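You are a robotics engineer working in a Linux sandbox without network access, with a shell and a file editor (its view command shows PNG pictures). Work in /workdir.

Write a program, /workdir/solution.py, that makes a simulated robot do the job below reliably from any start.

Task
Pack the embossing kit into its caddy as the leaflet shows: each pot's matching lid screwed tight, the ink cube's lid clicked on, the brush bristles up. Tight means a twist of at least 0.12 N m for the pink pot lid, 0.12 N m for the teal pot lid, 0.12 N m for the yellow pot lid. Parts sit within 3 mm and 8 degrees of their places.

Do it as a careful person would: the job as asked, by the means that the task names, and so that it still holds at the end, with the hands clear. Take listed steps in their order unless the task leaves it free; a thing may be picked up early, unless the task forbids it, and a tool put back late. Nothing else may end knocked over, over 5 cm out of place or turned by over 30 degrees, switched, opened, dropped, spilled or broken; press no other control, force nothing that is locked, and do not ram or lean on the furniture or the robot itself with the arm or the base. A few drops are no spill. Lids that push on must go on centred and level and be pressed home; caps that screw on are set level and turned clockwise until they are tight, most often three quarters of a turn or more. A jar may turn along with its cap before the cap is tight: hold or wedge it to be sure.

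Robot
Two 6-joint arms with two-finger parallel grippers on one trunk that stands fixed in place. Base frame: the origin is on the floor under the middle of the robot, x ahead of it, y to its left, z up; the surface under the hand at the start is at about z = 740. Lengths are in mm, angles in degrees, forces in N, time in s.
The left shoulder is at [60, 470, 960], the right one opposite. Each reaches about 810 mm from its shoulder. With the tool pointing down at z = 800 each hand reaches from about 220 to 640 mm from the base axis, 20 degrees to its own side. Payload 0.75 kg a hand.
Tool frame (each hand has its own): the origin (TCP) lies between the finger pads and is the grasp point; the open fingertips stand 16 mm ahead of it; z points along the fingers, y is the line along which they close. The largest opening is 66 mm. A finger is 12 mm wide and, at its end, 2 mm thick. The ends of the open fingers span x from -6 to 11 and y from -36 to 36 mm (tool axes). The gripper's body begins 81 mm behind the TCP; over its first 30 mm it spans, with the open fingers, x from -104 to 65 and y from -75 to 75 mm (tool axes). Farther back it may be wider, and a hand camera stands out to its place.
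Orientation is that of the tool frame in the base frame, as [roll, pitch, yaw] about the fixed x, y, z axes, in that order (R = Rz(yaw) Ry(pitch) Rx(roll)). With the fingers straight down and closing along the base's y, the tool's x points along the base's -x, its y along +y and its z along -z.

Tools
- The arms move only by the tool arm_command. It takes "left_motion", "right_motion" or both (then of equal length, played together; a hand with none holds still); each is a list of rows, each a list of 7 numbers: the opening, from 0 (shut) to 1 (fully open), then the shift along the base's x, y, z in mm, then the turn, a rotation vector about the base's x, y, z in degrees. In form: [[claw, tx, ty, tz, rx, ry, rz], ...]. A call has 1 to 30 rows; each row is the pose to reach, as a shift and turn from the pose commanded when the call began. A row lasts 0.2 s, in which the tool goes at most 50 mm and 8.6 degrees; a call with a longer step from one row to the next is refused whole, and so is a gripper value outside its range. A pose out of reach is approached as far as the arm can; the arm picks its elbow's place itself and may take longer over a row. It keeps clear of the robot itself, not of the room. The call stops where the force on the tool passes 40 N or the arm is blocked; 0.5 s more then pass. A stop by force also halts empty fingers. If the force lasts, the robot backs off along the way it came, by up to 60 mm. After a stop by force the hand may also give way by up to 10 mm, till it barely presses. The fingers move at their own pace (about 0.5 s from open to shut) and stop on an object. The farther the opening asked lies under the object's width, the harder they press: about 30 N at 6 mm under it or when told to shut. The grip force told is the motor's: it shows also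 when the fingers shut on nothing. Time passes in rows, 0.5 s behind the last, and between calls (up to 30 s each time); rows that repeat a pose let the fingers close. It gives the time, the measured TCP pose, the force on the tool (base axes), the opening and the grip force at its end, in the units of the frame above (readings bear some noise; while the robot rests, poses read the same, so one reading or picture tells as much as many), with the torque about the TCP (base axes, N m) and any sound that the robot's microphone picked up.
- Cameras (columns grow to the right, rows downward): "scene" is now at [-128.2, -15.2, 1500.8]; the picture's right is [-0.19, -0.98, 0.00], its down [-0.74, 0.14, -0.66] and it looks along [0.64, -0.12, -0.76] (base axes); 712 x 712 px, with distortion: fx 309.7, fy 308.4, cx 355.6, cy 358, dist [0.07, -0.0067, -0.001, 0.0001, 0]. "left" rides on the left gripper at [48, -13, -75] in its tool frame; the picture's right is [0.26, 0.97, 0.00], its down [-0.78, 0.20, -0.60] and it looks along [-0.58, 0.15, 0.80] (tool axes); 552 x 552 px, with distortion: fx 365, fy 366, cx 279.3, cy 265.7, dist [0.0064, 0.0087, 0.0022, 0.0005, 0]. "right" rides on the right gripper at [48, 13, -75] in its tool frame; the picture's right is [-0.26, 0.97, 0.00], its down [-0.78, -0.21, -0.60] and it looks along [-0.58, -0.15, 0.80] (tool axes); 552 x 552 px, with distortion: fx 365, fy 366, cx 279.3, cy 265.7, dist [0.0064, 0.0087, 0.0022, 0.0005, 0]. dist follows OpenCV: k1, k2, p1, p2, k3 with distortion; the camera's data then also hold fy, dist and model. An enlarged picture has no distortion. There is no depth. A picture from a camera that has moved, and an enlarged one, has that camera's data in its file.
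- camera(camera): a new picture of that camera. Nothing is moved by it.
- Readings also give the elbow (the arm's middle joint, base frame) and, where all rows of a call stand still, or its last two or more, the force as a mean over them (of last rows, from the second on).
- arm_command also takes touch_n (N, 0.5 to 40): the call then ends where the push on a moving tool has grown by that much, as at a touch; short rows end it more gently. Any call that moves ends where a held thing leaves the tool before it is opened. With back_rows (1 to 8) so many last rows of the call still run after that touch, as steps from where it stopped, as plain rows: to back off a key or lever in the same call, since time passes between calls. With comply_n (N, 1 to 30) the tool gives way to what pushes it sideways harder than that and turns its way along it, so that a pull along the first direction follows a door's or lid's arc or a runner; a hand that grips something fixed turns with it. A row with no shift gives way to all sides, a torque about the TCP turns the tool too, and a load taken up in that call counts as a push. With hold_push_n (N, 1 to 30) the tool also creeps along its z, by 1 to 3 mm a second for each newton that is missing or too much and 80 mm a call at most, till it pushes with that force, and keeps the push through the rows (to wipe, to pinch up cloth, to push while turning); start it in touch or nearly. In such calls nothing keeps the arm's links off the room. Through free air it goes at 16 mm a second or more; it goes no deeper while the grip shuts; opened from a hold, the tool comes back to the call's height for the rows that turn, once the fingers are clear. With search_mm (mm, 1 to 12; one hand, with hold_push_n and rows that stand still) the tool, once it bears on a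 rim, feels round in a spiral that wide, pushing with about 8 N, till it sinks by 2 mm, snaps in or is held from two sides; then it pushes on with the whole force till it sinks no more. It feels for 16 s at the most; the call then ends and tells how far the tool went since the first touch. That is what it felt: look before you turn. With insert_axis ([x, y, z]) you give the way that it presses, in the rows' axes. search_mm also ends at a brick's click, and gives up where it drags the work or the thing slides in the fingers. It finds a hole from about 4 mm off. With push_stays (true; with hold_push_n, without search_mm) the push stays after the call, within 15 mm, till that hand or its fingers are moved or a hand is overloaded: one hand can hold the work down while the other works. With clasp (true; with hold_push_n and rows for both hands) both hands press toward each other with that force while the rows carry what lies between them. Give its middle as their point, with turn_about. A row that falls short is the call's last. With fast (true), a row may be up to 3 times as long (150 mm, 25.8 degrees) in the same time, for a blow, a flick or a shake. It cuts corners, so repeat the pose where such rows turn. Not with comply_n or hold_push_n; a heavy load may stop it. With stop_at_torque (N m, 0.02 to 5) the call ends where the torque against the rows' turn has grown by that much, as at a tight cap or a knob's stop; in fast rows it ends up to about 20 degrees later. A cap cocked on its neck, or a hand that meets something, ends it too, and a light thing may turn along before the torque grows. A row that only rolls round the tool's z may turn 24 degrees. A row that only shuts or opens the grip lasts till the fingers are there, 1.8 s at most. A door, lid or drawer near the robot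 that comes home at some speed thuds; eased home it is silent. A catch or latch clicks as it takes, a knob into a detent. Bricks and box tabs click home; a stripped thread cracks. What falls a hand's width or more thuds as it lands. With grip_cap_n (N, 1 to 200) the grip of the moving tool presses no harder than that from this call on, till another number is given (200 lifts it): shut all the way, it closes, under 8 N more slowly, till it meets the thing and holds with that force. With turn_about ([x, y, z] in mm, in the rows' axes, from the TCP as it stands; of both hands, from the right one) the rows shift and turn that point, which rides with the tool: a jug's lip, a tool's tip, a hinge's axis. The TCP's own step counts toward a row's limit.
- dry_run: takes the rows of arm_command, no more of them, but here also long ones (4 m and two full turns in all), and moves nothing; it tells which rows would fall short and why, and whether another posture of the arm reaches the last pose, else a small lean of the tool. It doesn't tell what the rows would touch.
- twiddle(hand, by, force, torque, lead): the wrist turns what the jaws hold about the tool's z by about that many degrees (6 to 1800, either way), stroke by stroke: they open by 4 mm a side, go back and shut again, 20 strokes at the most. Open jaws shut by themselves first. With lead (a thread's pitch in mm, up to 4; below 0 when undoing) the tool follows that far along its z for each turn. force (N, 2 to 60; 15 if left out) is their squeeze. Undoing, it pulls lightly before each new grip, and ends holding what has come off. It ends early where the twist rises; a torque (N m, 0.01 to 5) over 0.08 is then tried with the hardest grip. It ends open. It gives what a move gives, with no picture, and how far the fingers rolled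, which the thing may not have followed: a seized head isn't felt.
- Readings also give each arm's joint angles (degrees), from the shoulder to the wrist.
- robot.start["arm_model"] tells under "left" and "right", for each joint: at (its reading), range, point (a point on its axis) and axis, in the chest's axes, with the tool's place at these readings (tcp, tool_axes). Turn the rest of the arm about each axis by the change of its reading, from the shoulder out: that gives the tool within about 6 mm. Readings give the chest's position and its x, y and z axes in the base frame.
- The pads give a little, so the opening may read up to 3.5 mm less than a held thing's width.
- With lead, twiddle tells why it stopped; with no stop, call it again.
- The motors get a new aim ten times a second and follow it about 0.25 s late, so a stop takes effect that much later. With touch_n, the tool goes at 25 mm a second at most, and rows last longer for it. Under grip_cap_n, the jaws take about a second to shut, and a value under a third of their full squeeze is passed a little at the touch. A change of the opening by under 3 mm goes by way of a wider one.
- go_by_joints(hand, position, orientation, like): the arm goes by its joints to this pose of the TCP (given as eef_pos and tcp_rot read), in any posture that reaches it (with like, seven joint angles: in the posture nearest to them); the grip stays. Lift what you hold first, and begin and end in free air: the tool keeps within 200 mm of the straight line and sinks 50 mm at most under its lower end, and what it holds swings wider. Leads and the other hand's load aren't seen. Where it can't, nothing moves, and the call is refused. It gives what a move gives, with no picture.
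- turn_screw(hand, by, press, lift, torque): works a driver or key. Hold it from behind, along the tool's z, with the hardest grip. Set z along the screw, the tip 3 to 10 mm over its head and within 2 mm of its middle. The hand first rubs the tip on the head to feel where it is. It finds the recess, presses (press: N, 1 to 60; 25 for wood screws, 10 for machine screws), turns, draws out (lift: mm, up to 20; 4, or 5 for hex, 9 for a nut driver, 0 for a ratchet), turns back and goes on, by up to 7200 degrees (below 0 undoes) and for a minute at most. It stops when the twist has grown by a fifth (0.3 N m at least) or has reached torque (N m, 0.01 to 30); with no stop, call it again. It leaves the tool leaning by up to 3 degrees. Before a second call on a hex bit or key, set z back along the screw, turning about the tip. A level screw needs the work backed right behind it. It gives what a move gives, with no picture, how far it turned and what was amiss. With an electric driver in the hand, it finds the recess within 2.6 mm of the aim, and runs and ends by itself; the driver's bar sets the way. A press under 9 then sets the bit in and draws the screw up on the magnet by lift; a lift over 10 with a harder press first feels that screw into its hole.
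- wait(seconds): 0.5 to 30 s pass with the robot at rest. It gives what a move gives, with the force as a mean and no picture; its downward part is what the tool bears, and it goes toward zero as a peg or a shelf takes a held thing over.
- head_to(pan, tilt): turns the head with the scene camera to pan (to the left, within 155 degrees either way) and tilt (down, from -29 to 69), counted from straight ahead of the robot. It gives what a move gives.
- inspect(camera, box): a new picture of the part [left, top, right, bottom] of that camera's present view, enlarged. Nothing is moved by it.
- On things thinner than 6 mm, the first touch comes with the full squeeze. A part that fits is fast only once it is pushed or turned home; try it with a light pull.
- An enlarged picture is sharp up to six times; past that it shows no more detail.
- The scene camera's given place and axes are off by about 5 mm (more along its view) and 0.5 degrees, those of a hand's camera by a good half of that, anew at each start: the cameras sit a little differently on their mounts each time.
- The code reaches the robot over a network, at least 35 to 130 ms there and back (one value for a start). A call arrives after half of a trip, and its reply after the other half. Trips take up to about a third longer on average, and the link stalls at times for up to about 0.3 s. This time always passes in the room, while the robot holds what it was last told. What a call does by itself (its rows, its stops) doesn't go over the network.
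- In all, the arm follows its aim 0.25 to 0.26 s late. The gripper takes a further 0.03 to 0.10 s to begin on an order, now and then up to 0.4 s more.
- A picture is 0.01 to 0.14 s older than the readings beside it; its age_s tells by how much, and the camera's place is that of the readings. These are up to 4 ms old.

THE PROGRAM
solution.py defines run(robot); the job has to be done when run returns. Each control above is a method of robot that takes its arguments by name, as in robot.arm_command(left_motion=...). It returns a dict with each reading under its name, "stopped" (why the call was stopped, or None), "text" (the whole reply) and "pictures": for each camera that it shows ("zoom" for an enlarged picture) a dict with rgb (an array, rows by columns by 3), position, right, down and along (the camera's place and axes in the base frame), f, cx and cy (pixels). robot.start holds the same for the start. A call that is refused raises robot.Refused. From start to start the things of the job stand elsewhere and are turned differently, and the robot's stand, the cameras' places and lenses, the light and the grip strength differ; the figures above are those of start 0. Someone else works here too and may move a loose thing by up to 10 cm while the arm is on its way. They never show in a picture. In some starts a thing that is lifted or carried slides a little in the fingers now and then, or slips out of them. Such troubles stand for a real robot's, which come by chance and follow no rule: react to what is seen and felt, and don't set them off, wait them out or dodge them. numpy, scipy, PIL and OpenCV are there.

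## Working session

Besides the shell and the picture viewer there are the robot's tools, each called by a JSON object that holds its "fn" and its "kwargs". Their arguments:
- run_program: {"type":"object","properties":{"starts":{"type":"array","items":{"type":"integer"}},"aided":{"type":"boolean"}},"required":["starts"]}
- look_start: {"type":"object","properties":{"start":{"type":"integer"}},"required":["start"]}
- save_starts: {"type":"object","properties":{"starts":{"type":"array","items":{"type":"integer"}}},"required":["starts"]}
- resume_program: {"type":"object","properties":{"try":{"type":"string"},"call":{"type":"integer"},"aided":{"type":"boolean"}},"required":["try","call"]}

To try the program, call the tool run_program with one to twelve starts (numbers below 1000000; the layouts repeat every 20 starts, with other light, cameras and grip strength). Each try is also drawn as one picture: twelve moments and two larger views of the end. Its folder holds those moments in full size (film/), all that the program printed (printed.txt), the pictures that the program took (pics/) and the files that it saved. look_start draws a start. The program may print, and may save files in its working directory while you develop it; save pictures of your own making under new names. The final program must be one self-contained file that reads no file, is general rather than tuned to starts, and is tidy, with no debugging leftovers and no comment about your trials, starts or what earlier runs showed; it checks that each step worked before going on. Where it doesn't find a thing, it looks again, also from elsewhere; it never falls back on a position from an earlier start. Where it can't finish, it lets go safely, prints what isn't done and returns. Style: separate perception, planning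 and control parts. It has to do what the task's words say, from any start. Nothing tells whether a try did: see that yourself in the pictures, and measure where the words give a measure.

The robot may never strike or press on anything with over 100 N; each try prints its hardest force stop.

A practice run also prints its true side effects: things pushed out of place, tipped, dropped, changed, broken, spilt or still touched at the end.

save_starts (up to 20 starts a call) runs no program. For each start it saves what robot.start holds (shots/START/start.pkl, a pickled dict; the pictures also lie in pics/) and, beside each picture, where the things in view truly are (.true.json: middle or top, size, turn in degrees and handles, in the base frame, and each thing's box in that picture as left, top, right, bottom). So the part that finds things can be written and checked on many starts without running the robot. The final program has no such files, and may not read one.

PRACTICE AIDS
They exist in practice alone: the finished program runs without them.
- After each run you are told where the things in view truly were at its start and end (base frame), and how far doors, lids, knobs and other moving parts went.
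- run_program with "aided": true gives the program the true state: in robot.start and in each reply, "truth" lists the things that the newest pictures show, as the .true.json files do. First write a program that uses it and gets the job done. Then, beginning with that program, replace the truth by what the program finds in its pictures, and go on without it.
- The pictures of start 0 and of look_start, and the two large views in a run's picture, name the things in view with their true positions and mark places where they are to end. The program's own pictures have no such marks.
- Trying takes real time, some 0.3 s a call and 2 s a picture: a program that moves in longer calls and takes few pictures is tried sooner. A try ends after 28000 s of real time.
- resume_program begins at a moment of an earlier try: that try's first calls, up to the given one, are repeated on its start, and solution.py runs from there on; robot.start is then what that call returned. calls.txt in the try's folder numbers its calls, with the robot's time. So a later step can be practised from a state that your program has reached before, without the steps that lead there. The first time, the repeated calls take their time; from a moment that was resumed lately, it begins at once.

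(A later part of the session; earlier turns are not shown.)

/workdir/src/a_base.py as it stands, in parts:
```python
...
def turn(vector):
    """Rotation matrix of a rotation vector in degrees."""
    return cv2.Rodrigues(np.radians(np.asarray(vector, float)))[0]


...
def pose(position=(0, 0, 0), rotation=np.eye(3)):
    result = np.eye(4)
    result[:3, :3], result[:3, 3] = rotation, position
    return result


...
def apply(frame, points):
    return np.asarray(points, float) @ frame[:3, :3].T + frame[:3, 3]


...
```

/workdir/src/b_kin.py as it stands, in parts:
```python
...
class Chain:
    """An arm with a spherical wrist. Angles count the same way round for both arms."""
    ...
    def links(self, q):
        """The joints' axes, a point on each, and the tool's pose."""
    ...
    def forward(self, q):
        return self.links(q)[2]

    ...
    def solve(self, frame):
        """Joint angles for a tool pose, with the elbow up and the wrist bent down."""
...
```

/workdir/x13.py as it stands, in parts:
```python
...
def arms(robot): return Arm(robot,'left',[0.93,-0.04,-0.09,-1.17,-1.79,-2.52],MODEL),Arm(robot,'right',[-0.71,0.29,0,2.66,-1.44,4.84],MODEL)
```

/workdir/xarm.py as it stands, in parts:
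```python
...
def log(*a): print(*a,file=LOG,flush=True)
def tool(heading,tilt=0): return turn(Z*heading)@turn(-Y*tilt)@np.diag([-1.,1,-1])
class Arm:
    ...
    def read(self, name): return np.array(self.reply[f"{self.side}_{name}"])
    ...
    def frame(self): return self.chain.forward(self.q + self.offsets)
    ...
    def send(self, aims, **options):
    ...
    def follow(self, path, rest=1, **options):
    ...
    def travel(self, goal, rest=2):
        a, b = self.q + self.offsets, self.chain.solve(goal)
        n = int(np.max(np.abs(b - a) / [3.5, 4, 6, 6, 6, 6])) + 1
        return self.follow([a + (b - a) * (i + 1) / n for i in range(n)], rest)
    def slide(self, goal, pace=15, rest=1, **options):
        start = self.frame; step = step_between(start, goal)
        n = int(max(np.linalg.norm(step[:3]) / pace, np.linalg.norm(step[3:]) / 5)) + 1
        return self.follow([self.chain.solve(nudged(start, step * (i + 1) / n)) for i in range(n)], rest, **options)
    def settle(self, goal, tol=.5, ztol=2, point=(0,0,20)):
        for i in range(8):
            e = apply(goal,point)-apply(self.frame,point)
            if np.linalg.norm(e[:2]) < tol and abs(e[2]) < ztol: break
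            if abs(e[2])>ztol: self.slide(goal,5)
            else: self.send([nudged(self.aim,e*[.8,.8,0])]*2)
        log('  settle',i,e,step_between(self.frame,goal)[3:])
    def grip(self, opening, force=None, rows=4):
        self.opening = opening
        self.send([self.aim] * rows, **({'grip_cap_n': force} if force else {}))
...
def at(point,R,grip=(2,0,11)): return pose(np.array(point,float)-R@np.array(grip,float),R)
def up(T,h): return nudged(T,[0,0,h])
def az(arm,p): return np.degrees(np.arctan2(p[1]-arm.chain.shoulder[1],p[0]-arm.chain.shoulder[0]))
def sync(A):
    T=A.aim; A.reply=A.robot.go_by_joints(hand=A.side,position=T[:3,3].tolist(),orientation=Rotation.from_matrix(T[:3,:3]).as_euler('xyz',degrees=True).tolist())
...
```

View /workdir/start0/pics/000_scene.png

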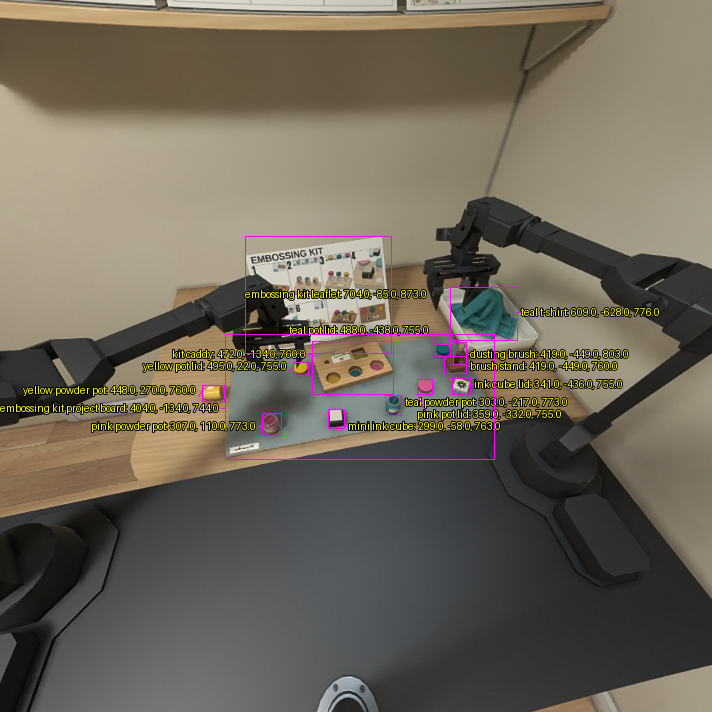

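```bash
cd /workdir; tail -15 solution.py; ls runs runs/010_start13 runs/009_start13; cat runs/010_start13/log.txt | head -60
```

```text
def arms(robot): return Arm(robot,'left',[0.93,-0.04,-0.09,-1.17,-1.79,-2.52],MODEL),Arm(robot,'right',[-0.71,0.29,0,2.66,-1.44,4.84],MODEL)
def run(robot):
    L,R=arms(robot); sync(R)
    w=np.array([340,-75,805])+WR; a=az(R,w)
    G=lambda t,dz=0: at(w+[0,0,dz],tool(a+t),(1,0,11))
    R.travel(G(60,30)); R.slide(G(60),5)
    for k in range(6):
        R.settle(G(60),1,1.5)
        R.grip(0,200,5); st(R,f'g{k}')
        dz=0 if k<4 else -25
        R.follow([R.chain.solve(G(t,dz)) for t in np.linspace(60,0,11)]); st(R,'mid',R.reply)
        R.follow([R.chain.solve(G(t,dz)) for t in np.linspace(0,-60,11)]); st(R,f't{k}')
        if dz: R.send([up(R.aim,-dz*i/3) for i in(1,2,3)])
        R.grip(.8); R.follow([R.chain.solve(G(t)) for t in np.linspace(-60,60,17)])
    R.slide(G(60,50),8); st(R,'end')
runs:
002_start0
003_start0
004_start13
004_start4
005_start13
005_start4
006_start4
007_start13
008_start13
009_start13
010_start13

runs/009_start13:
b0.png
b1.png
b3.png
b4.png
b5.png
b6.png
b7.png
b8.png
b8z.png
b9.png
c0.png
c0z.png
calls.txt
film
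film.png
log.txt
pics
pics.pkl
printed.txt
solution.py

runs/010_start13:
calls.txt
end.png
film
film.png
g0.png
g1.png
g2.png
g3.png
g4.png
g5.png
log.txt
pics
pics.pkl
printed.txt
solution.py
t0.png
t1.png
t2.png
t3.png
t4.png
t5.png
  settle 1 [0.   0.48 1.44] [ 0.2  -0.13 -0.15]
g0 ([340.0, -76.0, 804.0], 110.0, 0) ([339.0, -76.0, 780.0], 108.0, 0) ([399.0, -26.0, 760.0], 64.0, 0) z 811.6 F [3.2 5.5 8.8] [-0.25  0.28 -0.03] 41.8 20.0
mid ([340.0, -75.0, 806.0], 50.0, 0) ([340.0, -75.0, 781.0], 48.0, 0) ([399.0, -26.0, 760.0], 64.0, 0) z 813.3 F [ -9.  -11.1   1.4] [ 0.1  -0.15  0.07] 41.8 19.8
t0 ([340.0, -76.0, 805.0], -10.0, 0) ([340.0, -75.0, 781.0], -13.0, 0) ([399.0, -26.0, 760.0], 64.0, 0) z 812.5 F [ 8.5 13.7 -3.2] [-0.22  0.24  0.  ] 41.8 20.3
  settle 0 [-0.24 -0.36 -0.16] [0.11 0.03 0.14]
g1 ([340.0, -75.0, 805.0], -10.0, 0) ([340.0, -75.0, 780.0], -12.0, 0) ([399.0, -26.0, 760.0], 64.0, 0) z 813.8 F [ 2.6  4.4 -0.6] [ 0.04 -0.14  0.03] 41.7 20.3
mid ([340.0, -76.0, 805.0], -70.0, 0) ([340.0, -76.0, 780.0], -72.0, 0) ([399.0, -26.0, 760.0], 64.0, 0) z 813.5 F [-4.4 -5.6  2.9] [-0.15  0.2  -0.01] 41.7 19.9
t1 ([340.0, -76.0, 805.0], -130.0, 0) ([340.0, -75.0, 780.0], -101.0, 0) ([399.0, -26.0, 760.0], 64.0, 0) z 813.3 F [2.6 3.4 0.3] [ 0.25 -0.24  0.11] 41.7 20.3
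  settle 0 [-0.38 -0.1  -0.48] [-0.02  0.06  0.34]
g2 ([340.0, -75.0, 804.0], -130.0, 0) ([340.0, -75.0, 780.0], -100.0, 0) ([399.0, -26.0, 760.0], 64.0, 0) z 813.9 F [ 9.5 13.4 -0.2] [-0.32  0.28 -0.04] 41.8 20.3
mid ([340.0, -76.0, 804.0], 171.0, 0) ([340.0, -75.0, 780.0], -160.0, 0) ([399.0, -26.0, 760.0], 64.0, 0) z 814.0 F [-5.2 -6.4  3. ] [-0.16  0.05  0.04] 41.8 19.9
t2 ([341.0, -75.0, 804.0], 111.0, 1) ([341.0, -75.0, 780.0], -163.0, 1) ([399.0, -26.0, 760.0], 64.0, 0) z 813.5 F [ 6.  10.1 -0.3] [ 0.13 -0.19  0.13] 41.8 20.5
  settle 0 [-0.05 -0.49  0.33] [ 0.02 -0.01 -0.06]
g3 ([340.0, -76.0, 804.0], 110.0, 0) ([340.0, -76.0, 780.0], -163.0, 0) ([399.0, -26.0, 760.0], 64.0, 0) z 813.2 F [ 7.2 10.2  0.6] [-0.27  0.25 -0.03] 41.9 20.1
mid ([340.0, -76.0, 804.0], 50.0, 0) ([340.0, -76.0, 780.0], 137.0, 0) ([399.0, -26.0, 760.0], 64.0, 0) z 813.5 F [ -8.8 -12.8   0.2] [ 0.21 -0.19  0.12] 41.9 20.1
t3 ([340.0, -75.0, 804.0], -10.0, 0) ([340.0, -75.0, 780.0], 104.0, 0) ([399.0, -26.0, 760.0], 64.0, 0) z 813.1 F [ 6.6 10.6 -0.4] [ 0.09 -0.14  0.04] 41.9 19.7
  settle 0 [-0.58  0.1  -0.13] [0.23 0.21 0.03]
g4 ([340.0, -75.0, 804.0], -10.0, 0) ([340.0, -75.0, 780.0], 104.0, 0) ([399.0, -26.0, 760.0], 64.0, 0) z 813.5 F [ 8.  12.  -0.5] [-0.3   0.3  -0.04] 41.7 19.7
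mid ([342.0, -72.0, 803.0], -80.0, 0) ([342.0, -72.0, 780.0], 49.0, 0) ([401.0, -23.0, 760.0], 64.0, 0) z 800.0 F [-5.9 -5.6 12. ] [-0.21  0.11  0.05] 39.0 17.7
t4 ([343.0, -72.0, 804.0], -140.0, 1) ([342.0, -72.0, 780.0], -8.0, 1) ([401.0, -23.0, 760.0], 64.0, 0) z 796.4 F [ 9.2 12.6  1.8] [-0.38  0.02  0.08] 38.5 17.7
  settle 1 [0.71 0.21 1.46] [ 0.28 -0.07 -0.55]
g5 ([339.0, -76.0, 804.0], -140.0, 1) ([339.0, -76.0, 780.0], -8.0, 1) ([397.0, -27.0, 760.0], 64.0, 0) z 812.2 F [ 8.7 12.5 -0.6] [-0.34  0.17 -0.01] 41.1 19.7
mid ([342.0, -72.0, 803.0], 160.0, 0) ([342.0, -72.0, 780.0], -47.0, 0) ([401.0, -24.0, 760.0], 64.0, 0) z 799.7 F [-3.7 -5.5 12.4] [-0.1   0.11  0.09] 39.0 16.3
t5 ([342.0, -72.0, 803.0], 102.0, 1) ([342.0, -72.0, 780.0], -102.0, 1) ([401.0, -24.0, 760.0], 64.0, 0) z 795.3 F [ 8.7 12.5  4.6] [-0.39  0.23  0.04] 39.1 19.5
end ([339.0, -77.0, 803.0], 102.0, 0) ([339.0, -77.0, 780.0], -103.0, 0) ([398.0, -28.0, 760.0], 64.0, 0) z 859.0 F [-1.4 -2.  -7.6] [ 0.23 -0.26  0.01] 52.9 0.0
```

```bash
cd /workdir; cat fr3.py fr2.py; tail -30 runs/005_start13/solution.py; ls runs/005_start13 runs/006_start4; tail -25 runs/006_start4/solution.py
```

```text
from cadfit import *; from kin import *
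ALL=pickle.load(open('steps_all.pkl','rb'))
for d,h,Q,QC in ALL[3:4]+ALL[6:7]:
    K=Kin(pickle.load(open(d+'/start.pkl','rb'))['arm_model'][h])
    E=QC-Q; dq=np.diff(Q,axis=0); R=[]
    for j in range(6):
        A=np.c_[np.ones(59),np.tanh(dq[:,j]/.15),dq[:,j]]; x=np.linalg.lstsq(A,E[1:,j],rcond=None)[0]; R.append(E[1:,j]-A@x); print(x,R[-1].std().round(2),end=' ')
    print();print(np.corrcoef(R))
    if h=='right':
      for k in range(1,32):
        J=K.fk(Q[k],True)[2]
        print(k,QC[k]-QC[k-1],'dq',dq[k-1],'e',E[k])
from cadfit import *; from kin import *
W,H=260,200
img=np.full((H*4,W*6,3),255,'u1'); row=0; ALL=[]
for d in ('runs/005_start4','runs/005_start13'):
  st=pickle.load(open(d+'/start.pkl','rb')); O=pickle.load(open(d+'/steps.pkl','rb'))
  for i,(h,rec) in enumerate(O):
    K=Kin(st['arm_model'][h]); Q=[];QC=[]
    for qc,(p,R),q,t,F,M in rec:
        p1,R1,J=K.fk(q,True)[:3]; e=np.r_[p-p1,turn_of(R@R1.T)]
        w=np.r_[[1/.1]*3,[1/.04]*3,[1/.04]*6]
        Q.append(q+np.linalg.lstsq(np.vstack([J,np.eye(6)])*w[:,None],np.r_[e,np.zeros(6)]*w,rcond=None)[0]); QC.append(qc)
    Q=np.array(Q);QC=np.array(QC); ALL.append((d,h,Q,QC))
    r=row+i//3
    for j in range(6):
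        cv2.line(img,(j*W,r*H+H//2),(j*W+W-5,r*H+H//2),(200,200,200)); cv2.line(img,(j*W+W//2,r*H),(j*W+W//2,r*H+H-5),(200,200,200))
        for k in range(1,len(Q)):
            dq=Q[k,j]-Q[k-1,j]; e=QC[k,j]-Q[k,j]
            cv2.circle(img,(int(j*W+W/2+np.sign(dq)*abs(dq)**.5*45),int(r*H+H/2-e*(40 if j in(1,2) else 100))),2,[(255,0,0),(0,160,0),(0,0,255)][i%3],-1 if k%6 else 1)
  row+=2
cv2.imwrite('v/a.png',img); pickle.dump(ALL,open('steps_all.pkl','wb'))
            e=np.r_[p-p1,Rot.from_matrix(R@R1.T).as_rotvec(degrees=True)]
            if np.abs(e).max()<1e-4: break
            d=np.linalg.solve(J,e); q+=d*min(1,20/np.abs(d).max())
        return q
def run(robot):
    x=X(robot); rng=np.random.default_rng(1); out=[]
    pickle.dump(robot.start,open('start.pkl','wb'))
    park={'left':[280,400,1000],'right':[280,-400,1000]}
    f=open('log.txt','w')
    print(robot.dry_run(left_motion=[[1,0,0,0,0,0,0]])['text'],file=f)
    print(robot.dry_run(left_motion=[[1,500,0,0,0,0,0]])['text'],file=f)
    for h in park: x.to(h,park[h],ori(0))
    for h in('left','right'):
      K=Kin(robot.start['arm_model'][h]); sg=1 if h=='left' else -1
      for p,yaw,tilt in [([400,50*sg,900],-50*sg,0),([380,280*sg,900],20*sg,0),([480,0,880],-45*sg,30)]:
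        R=ori(yaw,tilt)
        x.to(h,p,R)
        x.last=robot.go_by_joints(hand=h,position=p,orientation=Rot.from_matrix(R).as_euler('xyz',degrees=True).tolist())
        print(x.last['text'],file=f)
        x.cmd[h]=(np.array(p,float),R); q0=K.ik(np.array(p,float),R,x.q(h)); qc=q0.copy()
        rec=[]
        for k in range(60):
            if k%6:
                s=rng.choice([.3,.7,1.5,4])
                qc=np.clip(qc+rng.normal(size=6)*s,q0-[6,3,4,6,6,9],q0+[6,3,4,6,6,9])
            x.to(h,*K.fk(qc),hold=1,step=25)
            rec.append((qc.copy(),x.pose(h),x.q(h),x.last['clock'],x.last[h+'_ft_force'],x.last[h+'_moment']))
        out.append((h,rec))
      x.to(h,park[h],ori(0))
    pickle.dump(out,open('steps.pkl','wb'))
runs/005_start13:
calls.txt
film
film.png
log.txt
pics
printed.txt
solution.py
start.pkl
steps.pkl

runs/006_start4:
calls.txt
film
film.png
log.txt
pics
printed.txt
solution.py
        q=np.array(q,float)
        for i in range(30):
            p1,R1,J=s.fk(q,True)[:3]
            e=np.r_[p-p1,Rot.from_matrix(R@R1.T).as_rotvec(degrees=True)]
            if np.abs(e).max()<1e-4: break
            d=np.linalg.solve(J,e); q+=d*min(1,20/np.abs(d).max())
        return q
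def run(robot):
    x=X(robot); f=open('log.txt','w')
    x.to('left',[280,400,1000],ori(0)); h='right'
    K=Kin(robot.start['arm_model'][h])
    p=np.array([400.,-50,900]); R=ori(50)
    x.to(h,p+[0,0,40],R)
    x.last=robot.go_by_joints(hand=h,position=p.tolist(),orientation=Rot.from_matrix(R).as_euler('xyz',degrees=True).tolist()); x.cmd[h]=(p,R)
    def show(t):
        pm,Rm=x.pose(h); q=K.ik(pm,Rm,x.q(h)); qc=K.ik(*x.cmd[h],q)
        print(t,(pm-p)@rz(50),'e',(x.cmd[h][0]-pm)@rz(50),'eq',qc-q,file=f)
    rad=rz(50)[:,0]; tan=rz(50)[:,1]
    for i in range(5): x.rel(h,[.01,0,0],hold=1); show('tiny')
    for i in range(5):
        x.rel(h,-rad*15-tan*10+[0,0,30],hold=1); x.rel(h,rad*15+tan*10-[0,0,30],hold=1); show('rep')
    for i in range(4):
        x.rel(h,-rad*15-tan*10+[0,0,30],hold=1); x.rel(h,rad*15+tan*10-[0,0,30],hold=4,step=2); show('slow')
    for i in range(30): x.rel(h,rad*.5,hold=1); show('rad')
    for i in range(16): x.rel(h,tan*.5,hold=1); show('tan')
```

View /workdir/runs/010_start13/end.png

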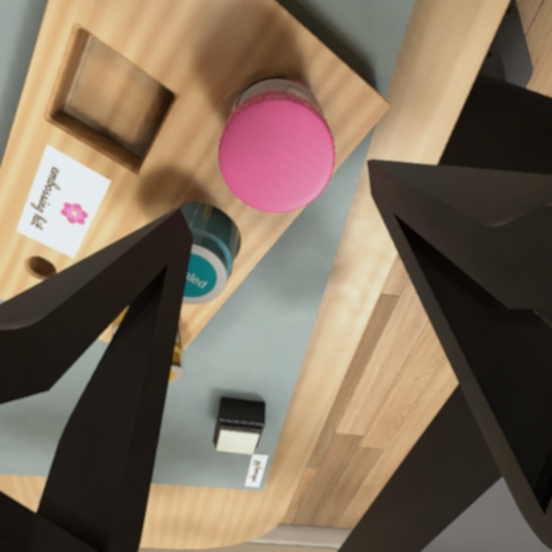

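```bash
cd /workdir; cat > kp.py <<'E'
from cadfit import *; from kin import *
exec(open('src/b_kin.py').read())
for d in ('runs/005_start4','runs/005_start13'):
  st=pickle.load(open(d+'/start.pkl','rb')); O=pickle.load(open(d+'/steps.pkl','rb'))
  for i,(h,rec) in enumerate(O):
    K=Kin(st['arm_model'][h]); C=Chain(st['arm_model'][h],np.array([0,0,960.]))
    E=[];TAU=[]
    for qc,(p,R),q,t,F,M in rec:
        q=C.solve(pose(p,R)); qc=C.solve(pose(*K.fk(qc)))
        ax,pt,T=C.links(q)
        tau=np.sum(ax*(np.cross((p-pt)/1000,F)+M),1)
        E.append(qc-q); TAU.append(tau)
    E=np.array(E);TAU=np.array(TAU)
    out=[]
    for j in range(6):
        x=np.polyfit(np.radians(E[:,j]),-TAU[:,j],1); r=-TAU[:,j]-np.polyval(x,np.radians(E[:,j]))
        out.append(f'{x[0]:6.1f} {x[1]:5.2f} ({r.std():.2f}/{TAU[:,j].std():.2f})')
    print(d[-2:],h[0],*out)
E
python3 kp.py
```

```text
t4 l   50.0  0.03 (0.32/0.34)   35.0  0.60 (1.61/1.73)  262.6  2.73 (2.53/2.93)   12.8  0.03 (0.13/0.14)   22.5  0.61 (2.21/2.21)    4.8 -0.00 (0.03/0.04)
t4 l   36.1 -0.06 (0.18/0.21)   41.4  0.31 (0.92/1.06)  384.5  2.70 (1.52/2.50)   13.8 -0.03 (0.13/0.13)   41.0  0.13 (1.49/1.50)    4.1 -0.01 (0.03/0.04)
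t4 l   37.1  0.09 (0.42/0.43)   78.8  1.86 (1.25/1.90)  126.0  0.77 (2.25/2.36)    2.3  0.01 (0.08/0.08)   94.0  0.53 (1.39/1.52)    2.6  0.01 (0.04/0.04)
t4 r   54.8  0.01 (0.30/0.33)   63.4  1.03 (1.75/1.92)  152.4  0.79 (2.47/2.78)   15.1  0.01 (0.13/0.14)   47.1 -0.38 (1.82/1.84)    4.2 -0.00 (0.03/0.03)
t4 r   63.9  0.08 (0.25/0.30)   60.0  0.60 (0.84/1.13)  300.9  2.08 (1.33/2.05)   15.9  0.00 (0.16/0.17)   17.8  0.06 (1.16/1.16)    2.9  0.00 (0.04/0.04)
t4 r   71.6  0.05 (0.36/0.40)   76.4  1.06 (1.33/1.82)  179.7  1.09 (2.23/2.45)    6.3  0.00 (0.11/0.11)  131.2 -0.36 (1.49/1.61)    4.5 -0.01 (0.05/0.05)
13 l   82.1 -0.08 (0.27/0.34)   30.8  0.14 (1.72/1.81)  248.5  1.35 (2.49/3.11)   16.2  0.01 (0.12/0.13)  -18.9  0.11 (2.32/2.32)    0.6 -0.00 (0.03/0.03)
13 l   54.2 -0.10 (0.22/0.30)   38.0  0.36 (1.00/1.12)  318.8  1.66 (1.44/2.63)   21.5 -0.01 (0.15/0.16)   10.9  0.10 (1.51/1.51)    3.3 -0.01 (0.04/0.04)
13 l   84.5  0.06 (0.41/0.47)   52.7  0.61 (1.50/1.76)  294.0  2.03 (2.16/2.94)    8.2  0.02 (0.10/0.11)  106.2  0.08 (1.85/1.93)    4.1  0.02 (0.05/0.05)
13 r   69.0  0.03 (0.35/0.41)   51.0  0.83 (2.09/2.21)  310.2  1.82 (2.76/3.47)   11.3  0.01 (0.15/0.15)   98.7 -0.24 (2.34/2.37)    4.0  0.00 (0.03/0.03)
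13 r   59.5  0.07 (0.20/0.27)   56.8  0.58 (1.05/1.30)  334.4  1.94 (1.63/2.61)   17.9 -0.02 (0.16/0.17)   73.5  0.25 (1.38/1.42)    1.6  0.01 (0.04/0.04)
13 r  114.4  0.06 (0.41/0.52)   59.3  0.60 (1.86/2.11)  412.5  3.26 (1.92/3.37)    7.7 -0.01 (0.13/0.13)   34.1 -0.50 (2.07/2.08)    3.7 -0.00 (0.05/0.05)
```

```bash
cd /workdir; cat src/a_base.py src/b_kin.py xarm.py x13.py > solution.py; cat >> solution.py <<'E'
def run(robot):
    L,R=arms(robot); sync(R)
    w=np.array([340,-75,805])+WR; a=az(R,w)
    G=lambda t,dz=0: at(w+[0,0,dz],tool(a+t),(2,0,11))
    R.travel(G(60,30)); R.slide(G(60),5); st(R,'s')
    for k,P in enumerate([3,3,6,6,10,10,14]):
        R.settle(G(60),1,1.5)
        R.grip(0,200,5); st(R,f'g{k} P{P}',R.reply)
        R.send([R.aim]*8,hold_push_n=P); st(R,'push',R.reply)
        for j in range(2):
            c=apply(R.aim,(2,0,11))
            R.send([pose(c,turn([0,0,-t]))@pose(-c)@R.aim for t in np.linspace(6,60,10)],hold_push_n=P); st(R,f't{k}',R.reply)
        R.opening=.8; R.send([R.aim]*3+[up(R.aim,20)]*3); st(R,'open',R.reply)
        R.aim=up(G(-60),15); sync(R)
        R.follow([R.chain.solve(G(t,15)) for t in np.linspace(-60,60,17)]); R.slide(G(60),5)
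    R.slide(G(60,50),8); st(R,'end')
E
```

```text
(no output)
```

{"fn": "resume_program", "kwargs": {"try": "009_start13", "call": 127, "aided": true}}

```text
start 13: the program ran to its end; ended at 302 s after 85 calls; force stops 0; side effects: none; picture: runs/011_start13/film.png
truly, at the start (base frame, mm): kit caddy middle [392.0, -27.0, 760.0], turned 63.0 degrees; pink powder pot middle [340.0, 238.0, 773.0], turned 127.0 degrees; teal powder pot middle [540.0, 236.0, 773.0], turned -179.0 degrees; yellow powder pot middle [556.0, 323.0, 773.0], turned 79.0 degrees; mini ink cube middle [329.0, 176.0, 763.0], turned 87.0 degrees; dusting brush middle [455.0, -347.0, 803.0], turned 90.0 degrees; pink pot lid middle [540.0, -58.0, 755.0], turned 98.0 degrees; teal pot lid middle [599.0, -298.0, 753.0], turned 22.0 degrees; yellow pot lid middle [322.0, -259.0, 755.0], turned 35.0 degrees; ink cube lid middle [450.0, -261.0, 755.0], turned -169.0 degrees; embossing kit project board middle [438.0, -32.0, 744.0], turned -90.0 degrees; brush stand middle [455.0, -347.0, 760.0], turned -90.0 degrees
truly, at the end (base frame, mm): kit caddy middle [401.0, -25.0, 760.0], turned 64.0 degrees; pink powder pot middle [342.0, -75.0, 780.0], turned 68.0 degrees; teal powder pot middle [373.0, -12.0, 780.0], turned 151.0 degrees; yellow powder pot middle [399.0, 56.0, 786.0], turned 43.0 degrees; mini ink cube middle [330.0, 176.0, 763.0], turned 87.0 degrees; dusting brush middle [456.0, -346.0, 803.0], turned 90.0 degrees; pink pot lid middle [342.0, -75.0, 801.0], turned -12.0 degrees; yellow pot lid middle [322.0, -259.0, 755.0], turned 35.0 degrees; ink cube lid middle [450.0, -261.0, 755.0], turned -169.0 degrees; embossing kit project board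 middle [439.0, -32.0, 744.0], turned -90.0 degrees; brush stand middle [456.0, -346.0, 760.0], turned -90.0 degrees; embossing kit leaflet middle [757.0, 59.0, 873.0], turned -80.0 degrees
```

```bash
cd /workdir; cat runs/011_start13/log.txt | cut -c1-260
```

```text
s ([340.0, -75.0, 805.0], 111.0, 0) ([340.0, -75.0, 780.0], 108.0, 0) ([399.0, -26.0, 760.0], 64.0, 0) z 815.9 F [0.8 2.3 4.4] [-0.34  0.15  0.03] 65.7 0.1
  settle 4 [-0.09  0.37 -0.35] [ 0.2  -0.14 -0.16]
g0 P3 ([340.0, -75.0, 805.0], 110.0, 0) ([340.0, -75.0, 780.0], 108.0, 0) ([399.0, -26.0, 760.0], 64.0, 0) z 814.2 F [ 5.5  6.8 -0.9] [-0.22  0.05  0.02] 41.8 20.4
push ([342.0, -70.0, 805.0], 110.0, 1) ([342.0, -71.0, 780.0], 107.0, 1) ([401.0, -23.0, 760.0], 63.0, 0) z 813.9 F [3.2 4.4 8.7] [-0.58  0.49  0.01] 41.8 20.1
t0 ([343.0, -70.0, 805.0], 51.0, 2) ([343.0, -70.0, 780.0], 92.0, 2) ([401.0, -22.0, 760.0], 63.0, 0) z 813.7 F [-11.1 -14.9   7.1] [ 0.2  -0.3   0.08] 41.8 20.0
t0 ([344.0, -70.0, 804.0], -9.0, 2) ([343.0, -70.0, 781.0], 91.0, 2) ([401.0, -22.0, 760.0], 63.0, 0) z 813.3 F [-11.2 -15.3   6.6] [ 0.16 -0.27  0.12] 41.8 20.2
open ([342.0, -71.0, 804.0], -8.0, 0) ([342.0, -71.0, 780.0], 91.0, 0) ([401.0, -22.0, 760.0], 63.0, 0) z 812.0 F [-2.2 -4.7 -5.5] [ 0.32 -0.21 -0.01] 52.7 0.1
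  settle 0 [ 0.71  0.26 -0.35] [ 0.2  -0.12 -0.56]
g1 P3 ([338.0, -74.0, 805.0], -8.0, 7) ([340.0, -72.0, 782.0], 93.0, 7) ([401.0, -22.0, 760.0], 63.0, 0) z 812.9 F [1.7 4.1 7.1] [-0.19  0.14  0.06] 42.4 20.0
push ([338.0, -74.0, 805.0], -8.0, 7) ([340.0, -72.0, 782.0], 93.0, 7) ([401.0, -22.0, 760.0], 63.0, 0) z 812.8 F [2.2 4.  8.3] [-0.32  0.23  0.02] 42.4 20.6
t1 ([339.0, -71.0, 805.0], -67.0, 5) ([341.0, -72.0, 781.0], 88.0, 5) ([401.0, -23.0, 760.0], 63.0, 0) z 811.9 F [-8.8 -8.8  6. ] [ 0.4  -0.12  0.08] 42.4 20.0
t1 ([342.0, -72.0, 803.0], -127.0, 1) ([342.0, -72.0, 780.0], 85.0, 1) ([401.0, -23.0, 760.0], 63.0, 0) z 809.0 F [3.  9.  7.1] [-0.08  0.14  0.09] 41.7 19.3
open ([341.0, -78.0, 805.0], -127.0, 7) ([342.0, -75.0, 782.0], 85.0, 7) ([401.0, -23.0, 760.0], 64.0, 0) z 807.0 F [ 0.1  2.9 -6.5] [ 0.3  -0.18 -0.05] 52.9 0.1
  settle 7 [-0.51 -1.24 -1.83] [-0.03  0.07  0.04]
g2 P6 ([340.0, -74.0, 804.0], -131.0, 4) ([341.0, -73.0, 781.0], 81.0, 4) ([401.0, -23.0, 760.0], 64.0, 0) z 814.4 F [-3.9 -4.2  3.7] [-0.22  0.08 -0.03] 41.7 20.1
push ([341.0, -72.0, 803.0], -132.0, 2) ([342.0, -72.0, 781.0], 81.0, 2) ([401.0, -23.0, 760.0], 64.0, 0) z 813.0 F [-3.1 -2.7 10.2] [-0.36  0.48 -0.01] 41.7 19.2
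t2 ([343.0, -71.0, 802.0], 169.0, 1) ([343.0, -71.0, 780.0], 79.0, 1) ([401.0, -23.0, 760.0], 64.0, 0) z 812.2 F [-11.7 -14.3   9.5] [ 0.27 -0.25  0.11] 41.7 19.7
t2 ([343.0, -71.0, 802.0], 108.0, 1) ([343.0, -71.0, 780.0], 78.0, 1) ([401.0, -23.0, 760.0], 64.0, 0) z 811.0 F [-3.  -1.8 12.9] [-0.02  0.    0.02] 41.7 19.4
open ([341.0, -74.0, 803.0], 110.0, 2) ([342.0, -73.0, 781.0], 80.0, 2) ([401.0, -23.0, 760.0], 64.0, 0) z 808.6 F [-2.9 -3.  -5.9] [ 0.23 -0.2  -0.04] 52.8 0.9
  settle 1 [-0.13  0.24  0.63] [ 0.07 -0.1   0.05]
g3 P6 ([339.0, -73.0, 803.0], 104.0, 3) ([340.0, -73.0, 781.0], 75.0, 3) ([399.0, -24.0, 760.0], 63.0, 0) z 811.2 F [-1.2 -0.7  3.8] [ 0.04 -0.06  0.05] 40.9 19.6
push ([339.0, -72.0, 802.0], 104.0, 2) ([340.0, -72.0, 780.0], 75.0, 1) ([399.0, -24.0, 760.0], 63.0, 0) z 810.1 F [ 1.2  1.4 11.2] [-0.31  0.34 -0.02] 41.0 19.9
t3 ([341.0, -72.0, 801.0], 45.0, 1) ([341.0, -72.0, 780.0], 75.0, 1) ([399.0, -24.0, 760.0], 63.0, 0) z 809.5 F [ -8.8 -10.2   9.4] [ 0.21 -0.32  0.08] 41.0 19.3
t3 ([342.0, -72.0, 802.0], -14.0, 3) ([341.0, -72.0, 781.0], 57.0, 3) ([399.0, -24.0, 760.0], 63.0, 0) z 809.6 F [ 1.2  5.5 10.9] [-0.41  0.11  0.22] 41.0 19.4
open ([339.0, -77.0, 803.0], -15.0, 6) ([340.0, -74.0, 782.0], 57.0, 6) ([399.0, -24.0, 760.0], 63.0, 0) z 806.7 F [-3.8 -3.4 -5.1] [ 0.25 -0.26  0.  ] 53.3 0.2
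  settle 1 [-0.13  0.6   0.11] [-0.02 -0.15  0.05]
g4 P10 ([339.0, -73.0, 801.0], -18.0, 1) ([340.0, -73.0, 780.0], 53.0, 1) ([399.0, -24.0, 760.0], 63.0, 0) z 812.5 F [-0.1 -0.5  6. ] [-0.11  0.07 -0.01] 41.1 20.2
push ([340.0, -72.0, 801.0], -18.0, 0) ([340.0, -72.0, 780.0], 53.0, 0) ([399.0, -24.0, 760.0], 63.0, 0) z 811.4 F [-0.6  0.6 14.2] [-0.28  0.23 -0.01] 41.1 19.7
t4 ([341.0, -72.0, 801.0], -76.0, 2) ([341.0, -71.0, 780.0], -1.0, 2) ([399.0, -24.0, 760.0], 63.0, 0) z 811.5 F [ -8.9 -10.2  13.4] [-0.05 -0.19  0.22] 41.1 20.1
t4 ([341.0, -72.0, 801.0], -136.0, 1) ([341.0, -71.0, 780.0], -56.0, 1) ([400.0, -24.0, 760.0], 63.0, 0) z 810.2 F [ 2.2  8.3 13.9] [-0.44  0.22  0.24] 41.2 20.1
open ([340.0, -76.0, 802.0], -137.0, 4) ([340.0, -74.0, 781.0], -57.0, 4) ([399.0, -24.0, 760.0], 63.0, 0) z 805.1 F [-1.3  0.5 -5. ] [ 0.35 -0.24 -0.02] 52.8 0.5
  settle 7 [-0.06  1.18  0.15] [ 0.11 -0.19 -0.07]
g5 P10 ([339.0, -72.0, 802.0], -140.0, 1) ([340.0, -72.0, 781.0], -61.0, 1) ([399.0, -24.0, 760.0], 63.0, 0) z 815.2 F [4.  5.  0.5] [-0.2   0.04  0.05] 40.7 19.9
push ([344.0, -65.0, 801.0], -141.0, 2) ([345.0, -66.0, 780.0], -61.0, 2) ([404.0, -18.0, 760.0], 63.0, 0) z 814.1 F [-0.8  0.3 13.6] [-0.44  0.51 -0.1 ] 40.7 20.1
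t5 ([345.0, -65.0, 801.0], 161.0, 1) ([345.0, -66.0, 780.0], -119.0, 1) ([404.0, -18.0, 760.0], 63.0, 0) z 813.1 F [-11.9 -15.7  11.8] [ 0.25 -0.26  0.23] 40.7 20.3
t5 ([345.0, -65.0, 801.0], 101.0, 1) ([345.0, -65.0, 780.0], -179.0, 0) ([404.0, -18.0, 760.0], 63.0, 0) z 812.7 F [-12.1 -14.3  13.2] [ 0.27 -0.15  0.2 ] 40.7 19.7
open ([344.0, -67.0, 801.0], 102.0, 1) ([344.0, -67.0, 780.0], -178.0, 1) ([404.0, -18.0, 760.0], 63.0, 0) z 805.5 F [-2.8 -4.  -5.4] [ 0.32 -0.18 -0.04] 53.1 0.4
  settle 1 [0.13 0.46 0.89] [-0.16 -0.09 -0.34]
g6 P14 ([338.0, -72.0, 804.0], 98.0, 12) ([341.0, -69.0, 783.0], 177.0, 12) ([403.0, -19.0, 760.0], 63.0, 0) z 812.3 F [-3.9 -5.5  3. ] [ 0.38 -0.2   0.03] 42.1 20.2
push ([343.0, -67.0, 801.0], 98.0, 0) ([343.0, -67.0, 780.0], 178.0, 0) ([403.0, -19.0, 760.0], 63.0, 0) z 804.1 F [ 4.6  5.4 13.6] [-0.2   0.19 -0.02] 40.8 17.3
t6 ([344.0, -66.0, 801.0], 44.0, 0) ([344.0, -66.0, 780.0], 124.0, 0) ([403.0, -19.0, 760.0], 63.0, 0) z 796.7 F [-10.9 -11.7  17.2] [ 0.3  -0.32  0.23] 39.0 19.9
t6 ([345.0, -68.0, 801.0], -14.0, 1) ([345.0, -67.0, 780.0], 66.0, 1) ([403.0, -19.0, 760.0], 63.0, 0) z 794.7 F [ 3.5 11.2 17.1] [-0.44  0.09  0.28] 38.9 19.2
open ([342.0, -74.0, 801.0], -10.0, 0) ([342.0, -74.0, 780.0], 70.0, 0) ([401.0, -24.0, 760.0], 64.0, 0) z 785.9 F [-0.4  0.9 -5. ] [ 0.33 -0.23 -0.03] 53.4 1.1
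end ([342.0, -75.0, 801.0], -12.0, 0) ([342.0, -75.0, 780.0], 68.0, 0) ([401.0, -25.0, 760.0], 64.0, 0) z 858.0 F [-0.7 -1.2 -7.5] [ 0.23 -0.24  0.03] 52.9 0.1
```

```bash
cd /workdir
cat src/a_base.py src/b_kin.py xarm.py x13.py > solution.py; cat >> solution.py <<'E'
def run(robot):
    L,R=arms(robot); sync(R)
    def rep(t): log(t,R.frame[:3,3]@turn([0,0,a]),'e',R.chain.solve(R.aim)-R.q,'F',R.read('ft_force')@turn([0,0,a]),R.read('moment')@turn([0,0,a]))
    for w,tilt in (([400,-200,749],0),([400,-200,749],30),([330,-350,749],0)):
      w=np.array(w)+WR; a=az(R,w)
      G=lambda t,dz=0: at(w+[0,0,dz],tool(a+t,tilt),(5,0,15.4))
      R.opening=.5
      R.travel(G(0,130))
      for ratio in (1,2):
        R.slide(G(0,10),10); R.slide(G(0,0),2); rep('touch')
        q0=R.chain.solve(R.aim); ax,pt,T=R.chain.links(R.q); tau=np.sum(ax*np.cross((apply(T,(5,0,15.4))-pt)/1000,-Z),1); log('tau',tau)
        for F in (4,8,12,16,20,24,16,8,0):
            ok=R.send([R.chain.forward(q0+np.degrees(F*tau/[60,500,500/ratio,80,50,10]))]*3); rep(F)
            if not ok: break
        R.slide(G(0,40),10)
      R.slide(G(0,130))
E
```

```text
(no output)
```

{"fn": "resume_program", "kwargs": {"try": "009_start13", "call": 127, "aided": true}}

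```text
start 13: the program ran to its end; ended at 269 s after 81 calls; force stops 1, the hardest at 40 N; side effects: none; picture: runs/012_start13/film.png
truly, at the start (base frame, mm): kit caddy middle [392.0, -27.0, 760.0], turned 63.0 degrees; pink powder pot middle [340.0, 238.0, 773.0], turned 127.0 degrees; teal powder pot middle [540.0, 236.0, 773.0], turned -179.0 degrees; yellow powder pot middle [556.0, 323.0, 773.0], turned 79.0 degrees; mini ink cube middle [329.0, 176.0, 763.0], turned 87.0 degrees; dusting brush middle [455.0, -347.0, 803.0], turned 90.0 degrees; pink pot lid middle [540.0, -58.0, 755.0], turned 98.0 degrees; teal pot lid middle [599.0, -298.0, 753.0], turned 22.0 degrees; yellow pot lid middle [322.0, -259.0, 755.0], turned 35.0 degrees; ink cube lid middle [450.0, -261.0, 755.0], turned -169.0 degrees; embossing kit project board middle [438.0, -32.0, 744.0], turned -90.0 degrees; brush stand middle [455.0, -347.0, 760.0], turned -90.0 degrees
truly, at the end (base frame, mm): kit caddy middle [397.0, -45.0, 760.0], turned 64.0 degrees; pink powder pot middle [339.0, -94.0, 780.0], turned 108.0 degrees; teal powder pot middle [369.0, -32.0, 780.0], turned 151.0 degrees; yellow powder pot middle [395.0, 36.0, 786.0], turned 43.0 degrees; mini ink cube middle [327.0, 157.0, 763.0], turned 88.0 degrees; dusting brush middle [455.0, -365.0, 803.0], turned 91.0 degrees; pink pot lid middle [339.0, -94.0, 805.0], turned 111.0 degrees; teal pot lid middle [601.0, -307.0, 752.0], turned 38.0 degrees; yellow pot lid middle [321.0, -278.0, 755.0], turned 36.0 degrees; ink cube lid middle [449.0, -279.0, 755.0], turned -169.0 degrees; brush stand middle [455.0, -365.0, 760.0], turned -89.0 degrees; embossing kit project board middle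 [437.0, -50.0, 744.0], turned -89.0 degrees; teal t-shirt middle [659.0, -528.0, 776.0], its own corners (two of the hem, then the upper outer ends) [[655.0, -449.0, 745.0], [663.0, -521.0, 745.0], [561.0, -577.0, 745.0], [736.0, -473.0, 745.0]], the middle of its top edge [636.0, -612.0, 749.0], 20% lying open; shirt basket middle [650.0, -525.0, 765.0], turned -180.0 degrees
```

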